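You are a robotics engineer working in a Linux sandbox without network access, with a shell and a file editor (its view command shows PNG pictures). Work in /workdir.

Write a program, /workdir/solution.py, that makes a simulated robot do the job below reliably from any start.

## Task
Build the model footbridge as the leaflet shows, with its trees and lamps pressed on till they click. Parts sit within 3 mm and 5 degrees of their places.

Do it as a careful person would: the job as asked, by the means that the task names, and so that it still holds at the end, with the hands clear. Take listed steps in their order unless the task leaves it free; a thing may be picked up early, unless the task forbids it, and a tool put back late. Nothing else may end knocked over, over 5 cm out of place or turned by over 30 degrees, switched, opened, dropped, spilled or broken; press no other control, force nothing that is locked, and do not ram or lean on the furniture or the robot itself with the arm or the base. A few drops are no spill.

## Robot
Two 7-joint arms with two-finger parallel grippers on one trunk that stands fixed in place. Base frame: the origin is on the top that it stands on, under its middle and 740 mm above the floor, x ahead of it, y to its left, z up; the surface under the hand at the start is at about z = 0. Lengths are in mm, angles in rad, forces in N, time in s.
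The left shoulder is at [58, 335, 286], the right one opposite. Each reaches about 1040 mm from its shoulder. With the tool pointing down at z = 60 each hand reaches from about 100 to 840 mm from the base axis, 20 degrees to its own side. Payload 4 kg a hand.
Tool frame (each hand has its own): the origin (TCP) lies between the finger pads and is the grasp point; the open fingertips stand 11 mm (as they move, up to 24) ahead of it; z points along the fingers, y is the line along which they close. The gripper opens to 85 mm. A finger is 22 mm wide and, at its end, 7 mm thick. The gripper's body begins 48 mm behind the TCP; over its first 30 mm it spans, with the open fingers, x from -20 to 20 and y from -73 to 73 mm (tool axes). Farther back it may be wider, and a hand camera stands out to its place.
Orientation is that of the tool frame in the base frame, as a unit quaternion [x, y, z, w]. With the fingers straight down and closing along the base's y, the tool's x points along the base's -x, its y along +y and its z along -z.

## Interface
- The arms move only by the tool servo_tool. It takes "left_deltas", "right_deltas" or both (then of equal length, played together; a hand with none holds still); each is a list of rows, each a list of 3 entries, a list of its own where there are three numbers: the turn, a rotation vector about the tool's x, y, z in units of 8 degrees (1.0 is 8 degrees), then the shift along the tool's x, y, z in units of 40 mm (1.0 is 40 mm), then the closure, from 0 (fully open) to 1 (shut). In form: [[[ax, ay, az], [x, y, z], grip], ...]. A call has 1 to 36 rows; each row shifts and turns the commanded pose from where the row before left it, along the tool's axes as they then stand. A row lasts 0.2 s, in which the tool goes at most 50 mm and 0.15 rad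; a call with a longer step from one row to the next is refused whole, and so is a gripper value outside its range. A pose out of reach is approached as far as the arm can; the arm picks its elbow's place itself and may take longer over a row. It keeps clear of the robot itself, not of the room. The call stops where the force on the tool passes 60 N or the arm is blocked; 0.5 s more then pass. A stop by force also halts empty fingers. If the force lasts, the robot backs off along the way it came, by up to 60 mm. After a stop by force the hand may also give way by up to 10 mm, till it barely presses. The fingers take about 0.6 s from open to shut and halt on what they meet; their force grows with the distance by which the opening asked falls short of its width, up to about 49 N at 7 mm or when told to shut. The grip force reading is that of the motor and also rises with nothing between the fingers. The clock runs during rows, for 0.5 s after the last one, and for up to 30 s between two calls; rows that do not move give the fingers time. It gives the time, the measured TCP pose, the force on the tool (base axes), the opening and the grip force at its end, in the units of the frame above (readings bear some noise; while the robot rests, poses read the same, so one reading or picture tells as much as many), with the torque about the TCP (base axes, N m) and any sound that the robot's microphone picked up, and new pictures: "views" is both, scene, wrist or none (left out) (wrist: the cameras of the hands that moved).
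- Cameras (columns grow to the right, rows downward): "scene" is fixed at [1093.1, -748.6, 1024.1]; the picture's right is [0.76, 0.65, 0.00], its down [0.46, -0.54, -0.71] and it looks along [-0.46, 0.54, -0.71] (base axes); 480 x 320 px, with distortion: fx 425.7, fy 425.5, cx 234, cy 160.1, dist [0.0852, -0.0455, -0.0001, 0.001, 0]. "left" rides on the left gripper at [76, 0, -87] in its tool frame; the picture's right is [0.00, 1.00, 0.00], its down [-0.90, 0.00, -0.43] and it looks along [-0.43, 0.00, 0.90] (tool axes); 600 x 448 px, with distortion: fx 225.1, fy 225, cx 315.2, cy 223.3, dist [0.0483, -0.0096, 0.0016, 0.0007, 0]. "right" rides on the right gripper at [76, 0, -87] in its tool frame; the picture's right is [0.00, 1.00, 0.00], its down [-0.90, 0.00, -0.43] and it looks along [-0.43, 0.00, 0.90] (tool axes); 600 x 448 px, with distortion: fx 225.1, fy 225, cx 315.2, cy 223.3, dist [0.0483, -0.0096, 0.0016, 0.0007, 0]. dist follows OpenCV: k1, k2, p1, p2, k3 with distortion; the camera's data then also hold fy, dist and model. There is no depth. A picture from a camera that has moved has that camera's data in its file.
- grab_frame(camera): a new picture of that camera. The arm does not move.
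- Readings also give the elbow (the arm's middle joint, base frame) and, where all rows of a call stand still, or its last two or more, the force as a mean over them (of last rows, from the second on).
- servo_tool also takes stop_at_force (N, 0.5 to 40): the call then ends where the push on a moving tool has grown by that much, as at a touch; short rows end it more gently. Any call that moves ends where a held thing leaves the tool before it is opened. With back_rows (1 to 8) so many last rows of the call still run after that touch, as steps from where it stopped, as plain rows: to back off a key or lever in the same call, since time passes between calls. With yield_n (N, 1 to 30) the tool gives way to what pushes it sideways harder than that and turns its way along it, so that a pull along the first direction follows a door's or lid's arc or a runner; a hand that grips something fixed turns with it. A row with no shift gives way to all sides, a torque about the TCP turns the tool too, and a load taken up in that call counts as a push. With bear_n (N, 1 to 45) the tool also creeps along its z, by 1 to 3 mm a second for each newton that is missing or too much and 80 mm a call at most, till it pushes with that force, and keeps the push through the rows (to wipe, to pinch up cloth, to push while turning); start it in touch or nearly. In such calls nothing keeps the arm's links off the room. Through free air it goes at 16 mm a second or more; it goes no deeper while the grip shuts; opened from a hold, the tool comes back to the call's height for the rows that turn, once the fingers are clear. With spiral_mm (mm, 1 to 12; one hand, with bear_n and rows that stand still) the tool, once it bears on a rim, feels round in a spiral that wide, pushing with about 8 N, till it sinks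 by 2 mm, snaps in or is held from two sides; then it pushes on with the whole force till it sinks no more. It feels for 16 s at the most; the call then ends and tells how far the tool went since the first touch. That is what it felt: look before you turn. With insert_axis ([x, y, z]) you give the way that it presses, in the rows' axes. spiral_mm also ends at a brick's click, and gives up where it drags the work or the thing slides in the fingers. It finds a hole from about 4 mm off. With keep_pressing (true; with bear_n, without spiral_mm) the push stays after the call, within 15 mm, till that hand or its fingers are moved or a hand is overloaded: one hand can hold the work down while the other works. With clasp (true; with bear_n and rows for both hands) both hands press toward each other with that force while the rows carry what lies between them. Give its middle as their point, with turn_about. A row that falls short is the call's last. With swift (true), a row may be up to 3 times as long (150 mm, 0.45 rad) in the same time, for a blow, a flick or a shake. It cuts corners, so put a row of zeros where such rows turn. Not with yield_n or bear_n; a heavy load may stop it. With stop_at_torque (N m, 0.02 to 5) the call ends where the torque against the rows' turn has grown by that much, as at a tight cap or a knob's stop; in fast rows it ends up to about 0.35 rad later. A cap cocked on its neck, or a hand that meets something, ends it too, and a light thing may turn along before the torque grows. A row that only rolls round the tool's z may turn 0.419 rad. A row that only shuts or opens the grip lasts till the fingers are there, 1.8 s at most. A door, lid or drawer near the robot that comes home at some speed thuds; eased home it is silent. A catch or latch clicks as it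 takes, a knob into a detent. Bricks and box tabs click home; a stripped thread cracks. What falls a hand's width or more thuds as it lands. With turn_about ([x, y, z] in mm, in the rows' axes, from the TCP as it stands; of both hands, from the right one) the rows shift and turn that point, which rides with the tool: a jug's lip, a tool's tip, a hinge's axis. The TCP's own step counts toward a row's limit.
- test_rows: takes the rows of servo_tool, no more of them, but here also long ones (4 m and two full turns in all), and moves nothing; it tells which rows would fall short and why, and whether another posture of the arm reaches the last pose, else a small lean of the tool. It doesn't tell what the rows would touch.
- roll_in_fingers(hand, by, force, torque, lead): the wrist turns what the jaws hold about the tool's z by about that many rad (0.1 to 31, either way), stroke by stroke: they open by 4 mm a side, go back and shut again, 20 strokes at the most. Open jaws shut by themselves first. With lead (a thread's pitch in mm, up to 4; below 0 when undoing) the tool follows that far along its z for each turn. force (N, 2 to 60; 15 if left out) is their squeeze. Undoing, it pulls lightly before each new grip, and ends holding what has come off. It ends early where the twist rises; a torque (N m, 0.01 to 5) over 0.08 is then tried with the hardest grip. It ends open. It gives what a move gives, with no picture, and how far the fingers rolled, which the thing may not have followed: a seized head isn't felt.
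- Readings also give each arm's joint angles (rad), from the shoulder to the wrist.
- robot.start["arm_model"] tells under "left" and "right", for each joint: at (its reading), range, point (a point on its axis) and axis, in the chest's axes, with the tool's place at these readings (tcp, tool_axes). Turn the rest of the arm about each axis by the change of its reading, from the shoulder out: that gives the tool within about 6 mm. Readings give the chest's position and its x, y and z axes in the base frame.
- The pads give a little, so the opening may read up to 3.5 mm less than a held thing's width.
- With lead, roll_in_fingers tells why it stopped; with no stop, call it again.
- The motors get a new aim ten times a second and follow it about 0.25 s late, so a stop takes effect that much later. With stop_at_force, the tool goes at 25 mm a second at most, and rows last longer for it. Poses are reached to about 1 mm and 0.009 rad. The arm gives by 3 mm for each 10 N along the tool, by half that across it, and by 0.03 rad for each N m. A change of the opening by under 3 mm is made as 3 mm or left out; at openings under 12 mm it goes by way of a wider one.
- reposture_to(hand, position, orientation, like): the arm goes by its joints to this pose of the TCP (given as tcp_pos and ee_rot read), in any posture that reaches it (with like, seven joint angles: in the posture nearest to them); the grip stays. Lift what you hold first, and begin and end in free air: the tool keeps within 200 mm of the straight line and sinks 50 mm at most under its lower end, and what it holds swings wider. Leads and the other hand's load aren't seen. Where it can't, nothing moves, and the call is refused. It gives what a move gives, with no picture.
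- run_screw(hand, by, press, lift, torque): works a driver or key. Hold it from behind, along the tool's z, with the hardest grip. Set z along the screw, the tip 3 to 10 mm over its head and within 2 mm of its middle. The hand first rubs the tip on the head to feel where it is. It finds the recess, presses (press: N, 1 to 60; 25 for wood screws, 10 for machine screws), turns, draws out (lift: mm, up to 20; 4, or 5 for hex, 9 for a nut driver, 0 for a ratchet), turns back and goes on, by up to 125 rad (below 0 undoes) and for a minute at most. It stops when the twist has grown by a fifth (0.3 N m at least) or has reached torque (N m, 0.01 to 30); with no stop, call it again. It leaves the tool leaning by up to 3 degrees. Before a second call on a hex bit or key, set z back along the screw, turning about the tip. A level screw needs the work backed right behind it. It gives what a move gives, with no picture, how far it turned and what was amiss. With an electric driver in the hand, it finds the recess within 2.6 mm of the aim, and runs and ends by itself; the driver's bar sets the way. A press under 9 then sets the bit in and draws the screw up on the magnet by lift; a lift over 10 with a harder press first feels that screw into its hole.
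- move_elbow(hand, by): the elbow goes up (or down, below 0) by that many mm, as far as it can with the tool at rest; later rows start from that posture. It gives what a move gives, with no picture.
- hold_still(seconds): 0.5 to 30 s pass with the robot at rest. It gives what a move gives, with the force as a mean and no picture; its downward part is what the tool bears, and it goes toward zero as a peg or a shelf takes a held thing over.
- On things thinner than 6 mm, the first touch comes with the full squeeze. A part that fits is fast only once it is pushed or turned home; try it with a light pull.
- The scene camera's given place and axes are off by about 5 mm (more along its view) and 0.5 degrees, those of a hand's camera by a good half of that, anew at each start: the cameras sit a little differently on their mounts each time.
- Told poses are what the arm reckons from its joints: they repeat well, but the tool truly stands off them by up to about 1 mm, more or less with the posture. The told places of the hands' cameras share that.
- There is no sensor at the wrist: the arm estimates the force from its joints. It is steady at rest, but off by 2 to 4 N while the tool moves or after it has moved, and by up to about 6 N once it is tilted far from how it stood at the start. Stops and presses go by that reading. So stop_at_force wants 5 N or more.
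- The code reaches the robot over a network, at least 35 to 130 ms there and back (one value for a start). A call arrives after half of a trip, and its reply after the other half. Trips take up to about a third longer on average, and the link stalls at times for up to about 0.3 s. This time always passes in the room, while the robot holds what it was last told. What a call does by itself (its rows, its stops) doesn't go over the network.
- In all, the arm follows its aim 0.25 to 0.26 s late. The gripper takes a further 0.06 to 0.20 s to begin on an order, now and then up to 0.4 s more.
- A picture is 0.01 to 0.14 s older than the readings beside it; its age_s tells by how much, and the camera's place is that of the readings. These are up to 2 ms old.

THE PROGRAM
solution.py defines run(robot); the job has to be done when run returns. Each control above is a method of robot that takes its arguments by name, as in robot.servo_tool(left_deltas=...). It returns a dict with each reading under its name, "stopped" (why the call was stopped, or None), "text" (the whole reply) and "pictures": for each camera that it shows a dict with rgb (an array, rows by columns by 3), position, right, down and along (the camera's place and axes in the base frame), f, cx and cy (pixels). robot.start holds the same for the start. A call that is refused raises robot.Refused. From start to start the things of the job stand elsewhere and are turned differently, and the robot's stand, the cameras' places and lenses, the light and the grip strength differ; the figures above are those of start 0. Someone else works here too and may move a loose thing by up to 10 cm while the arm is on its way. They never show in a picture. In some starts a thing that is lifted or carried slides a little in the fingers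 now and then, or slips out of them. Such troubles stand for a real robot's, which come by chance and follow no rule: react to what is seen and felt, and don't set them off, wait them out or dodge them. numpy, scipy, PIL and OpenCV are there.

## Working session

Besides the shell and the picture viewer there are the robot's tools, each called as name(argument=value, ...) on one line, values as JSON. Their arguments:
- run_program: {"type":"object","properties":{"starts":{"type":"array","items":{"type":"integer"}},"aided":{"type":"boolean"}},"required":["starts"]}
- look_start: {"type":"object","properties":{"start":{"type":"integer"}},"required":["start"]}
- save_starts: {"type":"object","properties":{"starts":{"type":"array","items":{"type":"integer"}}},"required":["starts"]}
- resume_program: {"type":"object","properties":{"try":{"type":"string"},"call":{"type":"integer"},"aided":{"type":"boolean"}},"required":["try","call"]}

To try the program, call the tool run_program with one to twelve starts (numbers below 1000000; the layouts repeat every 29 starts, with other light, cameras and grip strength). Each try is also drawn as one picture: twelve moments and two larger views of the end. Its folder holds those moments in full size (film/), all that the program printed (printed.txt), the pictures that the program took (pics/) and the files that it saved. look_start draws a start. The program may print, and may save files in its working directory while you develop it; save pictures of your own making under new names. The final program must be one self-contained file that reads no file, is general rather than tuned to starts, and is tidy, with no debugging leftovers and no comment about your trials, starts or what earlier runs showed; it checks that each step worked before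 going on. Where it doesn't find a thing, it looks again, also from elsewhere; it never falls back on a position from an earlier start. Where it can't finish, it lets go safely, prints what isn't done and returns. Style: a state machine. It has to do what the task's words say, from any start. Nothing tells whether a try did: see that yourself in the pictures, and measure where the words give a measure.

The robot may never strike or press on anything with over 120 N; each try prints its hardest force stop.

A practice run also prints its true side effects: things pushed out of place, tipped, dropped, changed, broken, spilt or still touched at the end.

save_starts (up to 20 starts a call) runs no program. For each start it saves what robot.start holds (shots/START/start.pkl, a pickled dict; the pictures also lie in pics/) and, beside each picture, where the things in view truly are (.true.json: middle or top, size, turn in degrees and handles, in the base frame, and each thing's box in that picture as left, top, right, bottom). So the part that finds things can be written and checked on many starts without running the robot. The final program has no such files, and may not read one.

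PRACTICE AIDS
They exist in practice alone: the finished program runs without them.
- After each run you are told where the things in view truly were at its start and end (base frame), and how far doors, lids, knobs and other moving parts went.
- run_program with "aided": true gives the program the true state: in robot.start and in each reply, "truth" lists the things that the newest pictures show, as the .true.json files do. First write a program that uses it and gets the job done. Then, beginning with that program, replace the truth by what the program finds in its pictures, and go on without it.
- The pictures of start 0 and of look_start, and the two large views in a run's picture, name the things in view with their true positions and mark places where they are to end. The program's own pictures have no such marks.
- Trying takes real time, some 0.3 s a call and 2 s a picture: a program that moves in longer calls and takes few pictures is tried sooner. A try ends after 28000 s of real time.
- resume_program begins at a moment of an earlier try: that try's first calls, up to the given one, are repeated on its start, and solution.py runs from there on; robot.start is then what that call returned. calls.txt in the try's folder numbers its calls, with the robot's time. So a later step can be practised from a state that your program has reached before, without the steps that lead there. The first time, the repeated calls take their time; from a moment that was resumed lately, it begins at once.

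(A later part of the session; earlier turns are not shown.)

```bash
cd /workdir; ls runs/018_start40 runs/018_start40/film; cat runs/018_start40/printed.txt | head -30; sed -n 60,140p runs/018_start40/log.txt | cut -c1-200; cat dev/hooks.py | head -120
```

```text
runs/018_start40:
calls.txt
film
film.png
log.txt
pics
printed.txt
snaps.pkl
solution.py
v000.png
v001.png
v002.png
v003.png
v004.png
v005.png
v006.png
v007.png
v008.png
v009.png
v010.png
v011.png
v012.png
v013.png
v014.png
v015.png
v016.png
v017.png
v018.png
v019.png
v020.png
v021.png
v022.png
v023.png
v024.png
v025.png
v026.png
v027.png
v028.png
v029.png
v030.png
v031.png
v032.png
v033.png
v034.png
v035.png
v036.png
v037.png
v038.png
v039.png
v040.png
v041.png

runs/018_start40/film:
00_0s.png
01_19s.png
02_40s.png
03_68s.png
04_122s.png
05_162s.png
06_194s.png
07_249s.png
08_335s.png
09_421s.png
10_502s.png
11_611s.png
Setback: the stair wasn't reached
Setback: the stair wasn't reached
Setback: the stair wasn't reached
Setback: the stair wasn't reached
Setback: the stair wasn't reached
Setback: the stair wasn't reached
Setback: the stair wasn't reached
Setback: the stair wasn't reached
Setback: the stair wasn't reached
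Setback: the stair wasn't reached
Setback: the stair wasn't reached
Setback: the stair wasn't reached
Setback: the stair wasn't reached
Setback: the stair wasn't reached
Not in place: stair, stair, truss, truss, cross beam, cross beam, cross beam, tree, tree, lamp, lamp
views 42 calls 142 cpu 229
  way onto board None
CHOOSE
  plan pier [234. 226.  36.] right place 0 cost 10 width 30 open 48/38 lean 0/0 cam -135/-135 tcp in part [ 0.    0.   36.74]
  cpu 5 s
APPROACH
  t113.0 l tcp[409.4 508.3 329.5] w85.3 g0 F[-1. -1. -1.]  
  t114.8 l tcp[409.4 507.5 329.7] w85.3 g0 F[-1.  0. -0.]  
  t122.5 r tcp[233.7 226.5 101.9] w60.1 g0 F[1. 0. 2.]  
  view 19 right
  settle: change 0.5 0.3 support 0.72 321
  settle: change 2.2 0.3 support 0.72 321
  settle: change 1.9 0.3 support 0.72 321
GRASP
  t123.9 r tcp[233.7 226.5 102.1] w48.1 g0 F[1. 0. 2.]  
  t127.3 r tcp[233.4 226.7  49.1] w48.1 g0 F[2. 1. 4.]  
  t128.3 r tcp[233.4 226.8  49. ] w33.2 g0 F[2. 1. 4.]  
  t129.7 r tcp[233.5 226.8  49.1] w30.0 g37 F[2. 1. 4.]  
  view 20 right
  hold: from planned [-0.92  0.33  0.18] r[-0.13  0.33 -0.26] support 0.66
  t131.4 r tcp[234.1 226.9  70.4] w30.0 g37 F[ 1. -1. -0.]  
CARRY
  t133.8 r tcp[297.5  62.3  88.2] w30.0 g37 F[2. 1. 1.]  
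ALIGN
  view 21 right
  slide: best 0.73 held 0.73 [-0.03 -0.01  0.06] r[ 0.11 -0.08  0.04] 
  hold: from planned [-0.84  0.34  0.04] r[-0.04  0.48 -0.25] support 0.66
  baseboard [371.7 -10.4  28.2] e[  0.2  -0.  135. ] support 0.67 1485
  t135.6 r tcp[297.2  63.6  77.2] w30.0 g37 F[1. 0. 2.] off [ 0.51 -0.28 12.2 ] 0.49  
SEAT
  t138.6 r tcp[297.6  63.7  64.8] w30.0 g37 F[ 1. -0.  3.] off [ 0.3  -0.69 -0.19] 0.49 stopped in row 12 (right hand): touch 
RELEASE
  t139.9 r tcp[297.6  63.7  64.9] w37.6 g0 F[ 1. -0.  3.]  
  t141.9 r tcp[297.3  62.4 118.3] w37.6 g0 F[2. 1. 0.]  
  t143.3 r tcp[297.3  62.4 118.3] w59.6 g0 F[ 2.  1. -0.]  
CHECK
  view 22 right
  baseboard [371.7 -10.7  28.2] e[  0.2   0.1 135. ] support 0.72 2019
  t151.3 r tcp[297.5  63.  143.3] w85.3 g0 F[ 0. -0.  2.]  
  t152.3 r tcp[297.5  63.  143.3] w85.3 g0 F[0. 0. 2.]  
  view 23 right
  baseboard [371.1 -10.6  28.1] e[ -0.1   0.2 135. ] support 0.75 1290
  refit pier [105.   -0.5  -0.2] e[ -0.1   0.2 179.8] support 0.64
CHOOSE
  plan pier [157. 295.  36.] left place [209.9 198.2  12. ] e[  0.   0. -75.] cost 85 width 30 open 48/38 lean 45/45 cam -23/15 tcp in part [ 0.    9.01 33.01]
  cpu 5 s
APPROACH
  t161.6 r tcp[ 407.5 -514.7  330.7] w85.3 g0 F[1. 0. 2.]  
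  t164.1 r tcp[ 408.6 -514.3  330.1] w85.3 g0 F[-1. -1.  2.]  
  t168.4 l tcp[203.4 275.6  86.5] w60.5 g0 F[ 1. -2.  0.]  
  view 24 left
  settle: change 0.3 0.4 support 0.50 268
  settle: change 1.8 0.3 support 0.50 268
  settle: change 2.1 0.4 support 0.50 268
GRASP
  t169.8 l tcp[203.6 275.6  86.6] w48.3 g0 F[ 1. -3.  0.]  
  t173.4 l tcp[165.4 292.3  45.4] w48.3 g0 F[ 4. -5.  0.]  
  t174.4 l tcp[165.3 292.4  45.4] w33.2 g0 F[ 4. -6.  0.]  
  t175.7 l tcp[165.3 292.3  45.5] w30.0 g37 F[ 4. -6.  1.]  
  view 25 left
  hold: from planned [0.32 0.38 0.14] r[ 0.28  0.26 -0.06] support 0.51
  t177.5 l tcp[165.5 291.8  66.3] w30.0 g37 F[ 2. -4. -1.]  
CARRY
  t181.1 l tcp[218.5 200.8  58.9] w30.0 g37 F[ 1. -0. -1.]  
ALIGN
  view 26 left
  slide: best 0.71 held 0.68 [ 0.09  0.02 -0.16] r[ 0.03 -0.44 -0.17] 
  t182.7 l tcp[218.8 200.8  48.7] w30.0 g37 F[ 0. -1.  1.] off [-0.36 -0.26  3.34] 0.36  
SEAT
  t184.2 l tcp[219.8 200.6  46. ] w30.0 g37 F[ 0.  0. -1.] off [-1.41 -1.21  0.53] 1.08 stopped in row 4 (left hand): touch 
RELEASE
  t185.8 l tcp[219.5 200.5  46.5] w38.0 g0 F[-0. -1.  1.]  
  t187.8 l tcp[258.3 211.9  86.7] w38.0 g0 F[-0. -3. -2.]  
  t189.2 l tcp[258.3 211.9  86.6] w60.1 g0 F[-1. -2. -2.]  
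CHECK
  view 27 left
  refit pier [262.2 -32.7 -16.7] e[ -0.4   0.2 150.1] support 0.77
CHOOSE
  plan pier [210. 198.  35.] right place 1 cost 10 width 30 open 48/38 lean 1/0 cam 15/-135 tcp in part [ 0.    0.   36.74]
  cpu 5 s
APPROACH
  t197.7 l tcp[410.4 508.5 328.6] w85.3 g0 F[-2.  0. -0.]  


# ---- development hooks
import pickle, time, traceback
import warnings; warnings.filterwarnings('ignore',message='Gimbal')
np.set_printoptions(precision=2, suppress=True, linewidth=200)
LOG=open('log.txt','w'); SNAPS=[]; B=[None]; CUR=['']; CALLS=[0]
def log(*a): print(*a,file=LOG,flush=True)
def pshow(T): return '%s r%s'%(T[:3,3],np.degrees(rotvec(T)))
def eshow(T): return '%s e%s'%(T[:3,3].round(1),np.degrees(Rotation.from_matrix(T[:3,:3]).as_euler('xyz')).round(1))
def wsnap():
    b=B[0]; w=b.world; j=b.transfer
    return dict(baseboard=w.baseboard,board=w.board,leaflet=w.leaflet,extent=w.extent,
        parts=[(p.kind.name,p.pose,w.places.index(p.place) if p.place else None) for p in w.parts],
        job=j and dict(kind=j.part.kind.name,index=w.parts.index(j.part) if j.part in w.parts else None,held=j.held,planned=j.grasp.held,width=j.grasp.width,place=w.places.index(j.place) if j.place else None,end=j.end,hand=j.arm.hand),
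        mounts={a.hand:(a.mount.error,a.mount.board_hue) for a in b.arms},arms={a.hand:(a.tool,a.joints,a.width) for a in b.arms})
def wrap(owner,name,after):
    old=owner[name] if isinstance(owner,dict) else getattr(owner,name)
    def new(*a,**k):
        r=old(*a,**k); after(r,*a,**k); return r
    if isinstance(owner,dict): owner[name]=new
    else: setattr(owner,name,new)
def on_view(v,arm,picture=None):
    n=len(SNAPS); cv2.imwrite('v%03d.png'%n,np.ascontiguousarray(v.rgb[:,:,::-1]))
    pic=dict(right=v.told[:3,0],down=v.told[:3,1],along=v.told[:3,2],position=v.told[:3,3],f=v.focal[0],fy=v.focal[1],cx=v.centre[0],cy=v.centre[1],dist=v.dist)
    SNAPS.append(dict(pic=pic,hand=arm.hand,tool=arm.tool,width=arm.width,state=CUR[0],world=wsnap())); v.number=n
    log('  view',n,arm.hand)
wrap(Arm,'view',on_view)
def on_read(r,arm,reply):
    if B[0] is None: return
    CALLS[0]+=1; j=B[0].transfer; extra=''
    if j and CUR[0] in('align','seat','press') and j.arm is arm:
        try:
            g=j.goal(B[0].world); p=arm.tool@j.held; extra=' off %s %.2f'%(B[0].world.baseboard[:3,:3].T@(p-g)[:3,3],apart(p,g)[1])
        except Exception: pass
    odd={k:v for k,v in reply.items() if not k.startswith(('left','right','chest','stopped in','stops so')) and k not in('t','text','stopped','pictures','arm_model')}
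    log('  t%.1f %s tcp%s w%.1f g%.0f F%s%s %s %s'%(reply['t'],arm.hand[0],arm.tool[:3,3].round(1),arm.width,reply[arm.hand+'_gripper_force'],np.round(reply[arm.hand+'_ft_force'],0),extra,(reply.get('stopped') or '').replace('the force on the tool changed by as much as was asked','touch')[:200].split('; the commanded')[0],odd or ''))
    known=('t:','left_','right_','chest')
    rest=[l for l in reply.get('text','').split('\n') if l.strip() and not l.startswith(known) and 'joints allow' not in l and not l.startswith(('stopped in','heard','stops so','the '))]
    if rest: log('     text:',' | '.join(rest)[:400])
wrap(Arm,'read',on_read)
wrap(Marks,'follow',lambda r,m,view,held,*a,**k: log('  slide: best %.2f held %.2f'%m.debug[:2],pshow(m.debug[2]@inverse(held)),'SLID'*int(r[1])))
wrap(globals(),'hold_support',lambda r,view,shape,held,*a: log('  hold: from planned',pshow(held@inverse(B[0].transfer.grasp.held)),'support %.2f'%r))
wrap(globals(),'settle',lambda r,kind,views,pose,levels,screens,*a,**k: CUR[0]=='approach' and log('  settle: change %.1f %.1f'%kind.mismatch(r,pose),'support %.2f %d'%edge_support(views,kind.shape,r,screens)))
wrap(World,'fit_baseboard',lambda r,w,views,*a: log('  baseboard',r is not None and eshow(r),'support %.2f %d'%edge_support(views,BASEBOARD.shape,w.baseboard if r is None else r,w.screens())))
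wrap(World,'refit',lambda r,w,part,*a,**k: log('  refit',part.kind.name,eshow(inverse(w.baseboard)@part.pose),'support',r and round(r,2)))
wrap(World,'forget',lambda r,w,part: log('  FORGET',part.kind.name,part.middle.round()))
wrap(World,'calibrate',lambda r,w,views: log('  calibrate',r,len(views),pshow(views[0].mount.error),eshow(w.baseboard)))
wrap(World,'find_missing',lambda r,w,views,*a,**k: log('\n'.join('  part %s %s %s %s'%(p.kind.name,p.middle.round(1),eshow(p.pose).split(' e')[1],'%.2f c%.2f'%(p.seen.support,p.seen.colour) if hasattr(p,'seen') else '') for p in w.parts if not p.place)))
def on_plan(j,pl,places,patience):
    if j:
        tool=j.part.pose@inverse(j.held); end=j.goal(pl.world)@inverse(j.held)
        log('  plan'+'!'*(patience>1)+'BOLD'*(patience>4),j.part.kind.name,j.part.middle.round(),j.arm.hand,'place',pl.world.places.index(j.place) if j.place else eshow(j.end),'cost %.0f width %d open %.0f/%.0f lean %.0f/%.0f cam %.0f/%.0f'%(j.cost,j.grasp.width,j.opening,j.release,lean(tool),lean(end),attitude(tool)[1],attitude(end)[1]),'tcp in part',inverse(j.held)[:3,3])
wrap(Planner,'next_transfer',on_plan)
wrap(Planner,'making_way',lambda j,pl,part: on_plan(j,pl,None,2))
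wrap(Planner,'dragging',lambda r,pl,part: log('  DRAG',r and (r[0].hand,eshow(r[1]),r[2])))
wrap(World,'way_onto_board',lambda r,w: log('  way onto board',r))
wrap(Builder,'drive',lambda r,b,arm,end,*a,**k: r or log('  NO DRIVE',arm.hand,eshow(end),arm.joints,k))
def can_run(self,path):
    poses = path[::-(len(path) // 36 + 1)][::-1]
    try: reply = self.robot.test_rows(**{self.hand + "_deltas": rows([self.aim, *poses], self.opening)})
    except self.robot.Refused as e: log('  CANT refused',str(e)[:200]); return False
    if "fall short" in reply["text"]: log('  CANT',reply["text"][:300].replace('\n',' '))
    return "fall short" not in reply["text"]
Arm.can_run=can_run
def staged(name):
    old=getattr(Builder,name)
    def new(self):
        CUR[0]=name; t=time.process_time(); log(name.upper()); r=old(self)
        if time.process_time()-t>3: log('  cpu %.0f s'%(time.process_time()-t))
        return r
    setattr(Builder,name,new)
for s_ in State:
    if s_ is not State.DONE: staged(s_.name.lower())
exec(EXTRA) if 'EXTRA' in globals() else None
wrap(Builder,'setback',lambda r,b,reason,*a,**k: log('  SETBACK',reason))
def run(robot):
    b=Builder(robot); B[0]=b
    try: b.run()
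    except Exception: traceback.print_exc(file=LOG); print(traceback.format_exc()[-900:])
    finally:
        pickle.dump(dict(snaps=SNAPS,end=wsnap(),start={k:v for k,v in robot.start.items() if k!='pictures'}),open('snaps.pkl','wb')); LOG.flush()
        print('views',len(SNAPS),'calls',CALLS[0],'cpu %.0f'%time.process_time())
```

View /workdir/runs/018_start40/film.png

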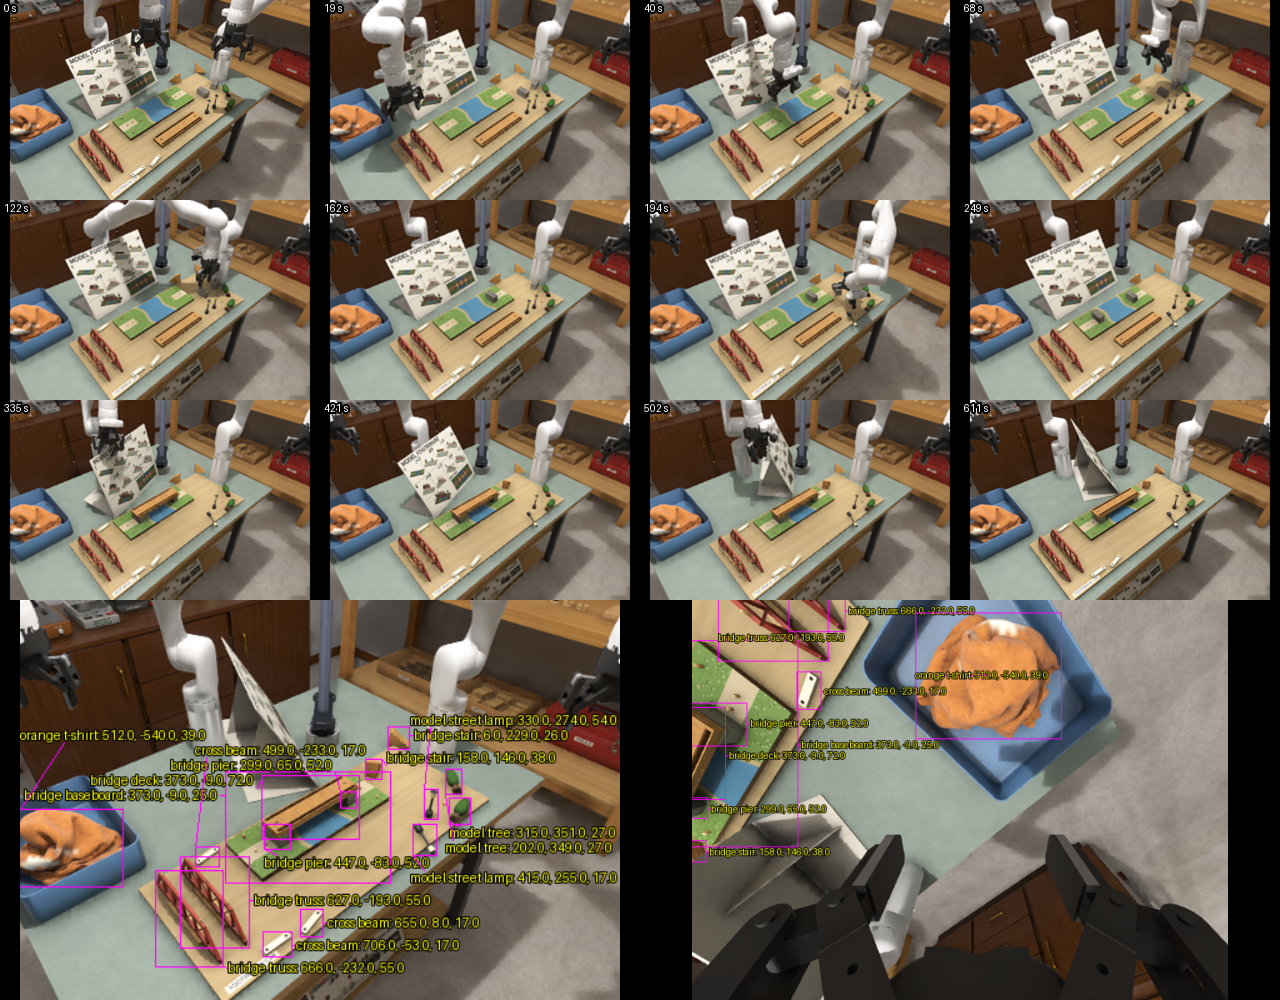

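```bash
cd /workdir; cat src/c_view.py
```

```text
# ---------------------------------------------------------------- pictures

# Each paint, lit and shaded, as logarithms of red/green, blue/green and brightness against the lit project board,
# and the spread of its hue.
PAINTS = {
    "board": ((0.0, 0.0, 0.08), (0.01, -0.03, -0.8), 0.032),
    "table": ((-0.21, 0.22, 0.02), (-0.18, 0.18, -0.8), 0.03),
    "water": ((-0.5, 0.46, -0.1), (-0.5, 0.44, -0.8), 0.06),
    "grass": ((-0.31, -0.24, -0.15), (-0.33, -0.26, -0.8), 0.055),
    "path": ((-0.07, 0.1, 0.1), (-0.05, 0.07, -0.3), 0.025),
    "leaf": ((-0.5, -0.39, -0.6), (-0.44, -0.36, -1.5), 0.075),
    "wood": ((0.13, -0.18, 0.0), (0.18, -0.25, -1.5), 0.055),
    "red": ((0.5, 0.12, -0.45), (0.63, 0.0, -1.4), 0.11),
    "clay": ((0.07, 0.09, -0.55), (0.11, 0.03, -1.5), 0.04),
    "grey": ((-0.12, 0.25, 0.35), (-0.03, 0.1, -1.05), 0.035),
    "white": ((-0.12, 0.25, 0.35), (-0.08, 0.14, -0.15), 0.04),
    "black": ((-0.08, 0.21, -1.15), (-0.05, 0.17, -2.4), 0.06),
}


def told_pose(picture):
    left, _, right = np.linalg.svd(np.stack([picture["right"], picture["down"], picture["along"]], 1))
    return frame(left @ right, picture["position"])


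class Mount:
    """How a camera is told to sit on its carrier, how far it is off that, and the project board's hue in it."""

    def __init__(self, picture, tool=np.eye(4)):
        self.told = inverse(tool) @ told_pose(picture)
        self.error = np.eye(4)
        self.board_hue = np.array([0.12, -0.3])


class View:
    """One picture with its camera; tool and width tell where the camera's own gripper is."""

    def __init__(self, picture, mount, tool=None, width=None):
        self.rgb = np.asarray(picture["rgb"])[:, :, :3]
        self.mount = mount
        self.told = mount.told if tool is None else tool @ mount.told
        self.focal = np.array([picture["f"], picture.get("fy", picture["f"])], float)
        self.centre = np.array([picture["cx"], picture["cy"]], float)
        self.dist = np.array(picture.get("dist", np.zeros(5)), float)
        self.size = np.array(self.rgb.shape[1::-1])
        self.tool, self.width = tool, width
        smooth = cv2.GaussianBlur(self.rgb.astype(np.float32), (0, 0), 0.6)
        self.tone = smooth @ np.array([[0.35, 1.2, -0.5], [0.45, -1.2, -0.5], [0.2, 0, 1.0]], np.float32)
        self.matrix = np.array([[self.focal[0], 0, self.centre[0]], [0, self.focal[1], self.centre[1]], [0, 0, 1]])

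    @property
    def camera(self):
        return self.told @ self.mount.error

    @property
    def eye(self):
        return self.camera[:3, 3]

    def project(self, points):
        """Pixels of points in the base frame, and whether each lies in the picture."""
        camera = self.camera
        local = (points - camera[:3, 3]) @ camera[:3, :3]
        flat = local[:, :2] / np.maximum(local[:, 2:], 1.0)
        far = np.sum(flat ** 2, 1)
        flat = flat / np.sqrt(np.maximum(far / 3.6, 1))[:, None]
        x, y = flat.T
        r2 = x * x + y * y
        k1, k2, p1, p2, k3 = self.dist
        radial = 1 + r2 * (k1 + r2 * (k2 + r2 * k3))
        pixels = np.stack([x * radial + 2 * p1 * x * y + p2 * (r2 + 2 * x * x),
                           y * radial + p1 * (r2 + 2 * y * y) + 2 * p2 * x * y], 1) * self.focal + self.centre
        inside = (local[:, 2] > 10) & (far < 3.6) & np.all((pixels > 2) & (pixels < self.size - 3), 1)
        return pixels, inside

    def rays(self, pixels):
        return unit(np.hstack([(pixels - self.centre) / self.focal, np.ones((len(pixels), 1))]) @ self.camera[:3, :3].T)

    def on_level(self, pixels, height):
        """Where pixels of the undistorted picture meet a height."""
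        rays = self.rays(pixels)
        return self.eye + rays * ((height - self.eye[2]) / np.minimum(rays[:, 2], -0.02))[:, None]

    def gradient(self, points):
        """Change of the pixel with the point, as an array of 2 x 3 matrices."""
        pixels = self.project(points)[0]
        return np.stack([(self.project(points + 0.05 * axis)[0] - pixels) / 0.05 for axis in (X, Y, Z)], 2)

    def sees(self, points, others=()):
        """Whether points show in the picture, hidden neither by the own gripper nor by other things."""
        seen = self.project(points)[1]
        screens = [(shape, pose, 0.5) for shape, pose in others]
        if self.tool is not None:
            screens.append((gripper_shape(round(self.width)), self.tool, 1.0))
        for shape, pose, grown in screens:
            if seen.any():
                back = inverse(pose)
                seen[seen] = ~shape.hides(carry(back, points[seen]), carry(back, self.eye), grown)
        return seen

    def covered(self, placed, margin=1):
        """The pixels of the undistorted picture that placed shapes cover."""
        mask = np.zeros(self.size[::-1], np.uint8)
        for shape, pose in placed:
            to_pixels = np.eye(4)
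            to_pixels[:3] = self.matrix @ (inverse(self.camera) @ pose)[:3]
            for piece in shape.pieces:
                local = carry(to_pixels, piece.corners)
                if local[:, 2].max() > 5:
                    pixels = local[:, :2] / np.maximum(local[:, 2:], 3)
                    cv2.fillConvexPoly(mask, cv2.convexHull(np.int32(np.round(4 * pixels))), 1, cv2.LINE_8, 2)
        return cv2.dilate(mask, np.ones((2 * margin + 1,) * 2, np.uint8)) > 0

    def outside(self, pose, x0, x1, y0, y1):
        """The pixels of the undistorted picture that miss a rectangle in the x-y plane of a pose."""
        to_plane = np.linalg.inv(self.matrix @ (inverse(self.camera) @ pose)[:3, [0, 1, 3]])
        columns, rows = np.arange(self.size[0]), np.arange(self.size[1])[:, None]
        x, y, w = (a * columns + (b * rows + c) for a, b, c in to_plane)
        return (x < x0 * w) | (x > x1 * w) | (y < y0 * w) | (y > y1 * w)

    def colours(self):
        """The undistorted picture as hue and brightness against the project board."""
        flat = cv2.undistort(cv2.GaussianBlur(self.rgb.astype(np.float32), (0, 0), 0.6), self.matrix, self.dist)
        logs = np.log(flat + 8)
        colours = np.stack([logs[..., 0] - logs[..., 1], logs[..., 2] - logs[..., 1], logs.mean(2)], 2)
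        bright = colours[::3, ::3][colours[::3, ::3, 2] > 4.5]
        level = 5.27
        for reach in (0.1, 0.07, 0.05, 0.04):
            near = bright[np.linalg.norm(bright[:, :2] - self.mount.board_hue, axis=1) < reach]
            if len(near) > 500:
                self.mount.board_hue, level = near[:, :2].mean(0), np.percentile(near[:, 2], 70)
        return colours - np.float32([*self.mount.board_hue, level])

    @cached_property
    def evidence(self):
        """For each paint, how far each undistorted pixel speaks for it (up to 100) or against it (down to -100)."""
        colours, shares = self.colours(), {}
        for paint, (lit, shaded, spread) in PAINTS.items():
            scale = np.float32([1 / spread, 1 / spread, 1 / 0.15])
            offset, way = (colours - np.float32(lit)) * scale, np.float32(np.subtract(shaded, lit)) * scale
            offset -= np.clip(offset @ way / (way @ way), 0, 1)[..., None] * way
            shares[paint] = (1 + np.einsum("ijk,ijk->ij", offset, offset) / 8) ** -5
        total = sum(shares.values()) - np.minimum(shares["grey"], shares["white"]) + 0.003
        blind = cv2.undistort(np.ones(total.shape, np.float32), self.matrix, self.dist) < 0.99
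        blind[[0, -1]] = blind[:, [0, -1]] = True
        if self.tool is not None:
            blind |= self.covered([(gripper_shape(round(self.width)), self.tool)], 5)
        evidence = {}
        for paint, share in shares.items():
            bare = sum(shares[ground] for ground in ("board", "table", "water", "grass", "path") if ground != paint)
            evidence[paint] = np.where(blind, 0, np.round((130 * share - 70 * bare) / total - 30)).astype(np.int8)
        return evidence


def sample(image, pixels):
    """Bilinear lookup of an array of pixels whose last axis is column and row."""
    grid = np.asarray(pixels, np.float32).reshape(-1, 2)
    count = len(grid)
    grid = np.vstack([grid, np.zeros((-count % 256 if count else 256, 2), np.float32)]).reshape(-1, 256, 2)
    values = cv2.remap(image, grid, None, cv2.INTER_LINEAR, borderMode=cv2.BORDER_REPLICATE)
    return values.reshape(-1, *image.shape[2:])[:count].reshape(np.shape(pixels)[:-1] + image.shape[2:])


def visible_edges(view, shape, pose, others=()):
    """The shape's edge samples that show in a view: points in its own frame, pixels and pixel normals."""
    points, along = shape.outline(carry(inverse(pose), view.eye))
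    world = carry(pose, points)
    seen = view.sees(world, others)
    points, world, along = points[seen], world[seen], along[seen] @ pose[:3, :3].T
    pixels = view.project(world)[0]
    tangents = view.project(world + 0.1 * along)[0] - pixels
    lengthy = np.abs(np.sum(along * unit(world - view.eye), 1)) < 0.96
    normals = unit(tangents) @ np.array([[0.0, 1.0], [-1.0, 0.0]])
    return points[lengthy], pixels[lengthy], normals[lengthy]


def scan(image, pixels, normals, reach):
    """The picture along each normal, in half pixels, smoothed along the edge."""
    steps = np.arange(-2 * reach - 2, 2 * reach + 3) / 2
    line = pixels[:, None] + steps[None, :, None] * normals[:, None]
    side = (normals @ np.array([[0.0, 1.0], [-1.0, 0.0]]))[:, None]
    return (sample(image, line - side) + sample(image, line) + sample(image, line + side)) / 3, steps


def best_peaks(strength, steps, reach):
    """Offset and height of the peak in each row that is both strong and near."""
    middle = strength[:, 1:-1]
    peak = (middle >= strength[:, :-2]) & (middle > strength[:, 2:])
    merit = np.sqrt(np.maximum(middle, 0)) * peak * np.exp(-0.5 * (steps[1:-1] / (0.8 * reach)) ** 2)
    row, best = np.arange(len(middle)), merit.argmax(1)
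    before, at, after = strength[row, best], strength[row, best + 1], strength[row, best + 2]
    fine = 0.25 * (before - after) / np.minimum(before - 2 * at + after, -1e-9)
    return steps[best + 1] + np.clip(fine, -0.5, 0.5), at * (merit[row, best] > 0)


def sharpness(step, brightness):
    """How surely a step in tone is an edge, from 0 to 1."""
    contrast = step / (brightness + 40)
    return contrast ** 2 / (contrast ** 2 + 0.05 ** 2)


def match_edges(view, pixels, normals, reach):
    """Offsets along the normals to the picture's edges, and a weight for each."""
    tones, steps = scan(view.tone, pixels, normals, reach)
    strength = np.linalg.norm(tones[:, 2:] - tones[:, :-2], axis=2)
    offsets, height = best_peaks(strength, steps[1:-1], reach)
    return offsets, sharpness(height, tones[:, :, 0].mean(1))


class Prior:
    """What is known of a pose beforehand: spreads of turn (degrees) and shift (mm) in the given axes."""

    def __init__(self, pose, degrees, mm, axes=np.eye(3), about=(0, 0, 0)):
        self.pose, self.about = pose, np.array(about, float)
        self.scale = np.zeros((6, 6))
        self.scale[:3, :3] = axes[:3, :3].T / (np.radians(degrees) * np.ones(3))[:, None]
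        self.scale[3:, 3:] = axes[:3, :3].T / (mm * np.ones(3))[:, None]

    def residual(self, pose):
        moved = carry(pose, self.about) - carry(self.pose, self.about)
        return self.scale @ np.concatenate([rotvec(pose[:3, :3] @ self.pose[:3, :3].T), moved])


def fit(views, shape, pose, prior, reaches=(4, 3, 2, 2), others=(), calibrate=False):
    """Moves a pose till the shape's edges lie on the pictures' edges; with calibrate, the mount moves too."""
    mount_scale = np.diag([1 / 0.01] * 3 + [1 / 4.0] * 3)
    for reach in reaches:
        matches = []
        for view in views:
            points, pixels, normals = visible_edges(view, shape, pose, others)
            if len(points) > 3:
                offsets, weights = match_edges(view, pixels, normals, reach)
                pull = np.einsum("ni,nij->nj", normals, view.gradient(carry(pose, points)))
                matches.append((view, points, pixels + offsets[:, None] * normals, normals, weights, pull))
        if not matches:
            return pose
        for spread in (0.8 * reach, 0.5 * reach, 0.3 * reach, 0.25 * reach):
            pivot = carry(pose, prior.about)
            system, wanted = np.zeros((12, 12)), np.zeros(12)
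            for view, points, targets, normals, weights, pull in matches:
                world = carry(pose, points)
                misses = np.sum((targets - view.project(world)[0]) * normals, 1)
                rows = np.hstack([np.cross(world - pivot, pull), pull, np.zeros((len(pull), 6))])
                if calibrate:
                    axes = view.camera[:3, :3]
                    rows[:, 6:] = -np.hstack([np.cross(world - view.eye, pull) @ axes, pull @ axes])
                weighted = rows * (weights / (1 + (misses / spread) ** 2) ** 2)[:, None]
                system += weighted.T @ rows
                wanted += weighted.T @ misses
            system[:6, :6] += prior.scale.T @ prior.scale
            wanted[:6] -= prior.scale.T @ prior.residual(pose)
            system[6:, 6:] += mount_scale ** 2
            if calibrate:
                mount = views[0].mount
                wanted[6:] -= mount_scale ** 2 @ np.concatenate([rotvec(mount.error), mount.error[:3, 3]])
            step = np.linalg.solve(system, wanted)
            pose = shift(pivot) @ twist(step[:6]) @ shift(-pivot) @ pose
            if calibrate:
                mount.error = mount.error @ twist(step[6:])
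    return pose


def borne_out(view, pixels, normals):
    """How well the picture bears out an edge at each pixel, from 0 to 1."""
    offsets, weights = match_edges(view, pixels, normals, 2)
    return weights * np.exp(-0.5 * (offsets / 0.7) ** 2)


def edge_support(views, shape, pose, others=()):
    """The share of the shape's visible edges that the pictures bear out, and how many millimetres of edge showed."""
    shares = np.concatenate([[]] + [borne_out(view, *visible_edges(view, shape, pose, others)[1:]) for view in views])
    return shares.sum() / max(len(shares), 1), len(shares) * shape.step


def best_borne_out(views, shape, poses, others):
    return max(poses, key=lambda pose: edge_support(views, shape, pose, others)[0])


class Palette:
    """Scores poses of a shape by the colours that they cover, in pictures where other things are blanked out."""

    def __init__(self, views, shape, blanks=None):
        points, normals, paints = shape.skin
        self.paints = list(dict.fromkeys(paints[np.isin(paints, list(PAINTS))]))
        kept = np.isin(paints, self.paints)
        self.points = np.float32(np.vstack([points[kept].T, np.ones(kept.sum())]))
        self.faces = np.float32(np.vstack([normals[kept].T, -np.sum(points * normals, 1)[kept]]))
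        self.layers = np.array([self.paints.index(paint) for paint in paints[kept]])
        self.views, self.middle, self.by_rim = views, shape.middle, "table" in self.paints
        self.maps = [np.array([view.evidence[paint] for paint in self.paints]) for view in views]
        for maps, blank in zip(self.maps, blanks or ()):
            maps[:, blank] = 0

    def lookup(self, index, local, layers):
        """The evidence (-1 to 1) at points in a camera's axes; their coordinates lie along the second last axis."""
        view, maps = self.views[index], self.maps[index]
        depth = np.maximum(local[..., 2, :], np.float32(1))
        columns, rows = (np.clip(local[..., i, :] / depth * np.float32(view.focal[i]) + np.float32(view.centre[i] + 0.5),
                                 0, view.size[i] - 1).astype(np.int32) for i in (0, 1))
        return maps.ravel().take((layers * view.size[1] + rows) * view.size[0] + columns) * np.float32(0.01)

    def scores(self, poses):
        """The summed evidence of each pose; for a thing that is known by its rim, the mean."""
        total, shown = np.hstack([self.sums(poses[first:first + 1000]) for first in range(0, len(poses), 1000)])
        return total / (shown + 0.05 * len(self.views)) if self.by_rim else total

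    def sums(self, poses):
        """For each pose, the evidence summed over the area that it shows, and that area where it isn't blank."""
        total, shown = np.zeros(len(poses)), np.zeros(len(poses))
        for index, view in enumerate(self.views):
            in_camera = np.float32(inverse(view.camera)[:3] @ poses)
            eyes = np.einsum("nji,nj->ni", poses[:, :3, :3], view.eye - poses[:, :3, 3])
            sight = np.hstack([eyes, np.ones((len(eyes), 1))]) / np.linalg.norm(eyes - self.middle, axis=1)[:, None]
            areas = np.maximum(np.float32(sight) @ self.faces, 0)
            values = self.lookup(index, (in_camera.reshape(-1, 4) @ self.points).reshape(len(poses), 3, -1), self.layers)
            if self.paints == ["white"]:
                areas *= poses[:, 2, :3] @ unit(self.faces[:3].T).T > 0.6
            total += np.sum(values * areas, 1)
            shown += np.sum((values != 0) * areas, 1)
        return total, shown

    def seeds(self, height, random):
        """Points up to a height that have the shape's main paint in most pictures."""
        layer = np.bincount(self.layers).argmax()
        found = []
        for view, maps in zip(self.views, self.maps):
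            pixels = np.argwhere(maps[layer] > 40)[:, ::-1]
            if len(pixels):
                found.append(view.on_level(random.choice(pixels, 4000), random.uniform(0, height, 4000)))
        points = np.vstack(found + [np.zeros((0, 3))])
        votes = sum(self.lookup(index, carry(inverse(view.camera), points).T, layer)
                    for index, view in enumerate(self.views))
        return points[votes > 0.4], votes[votes > 0.4]
```

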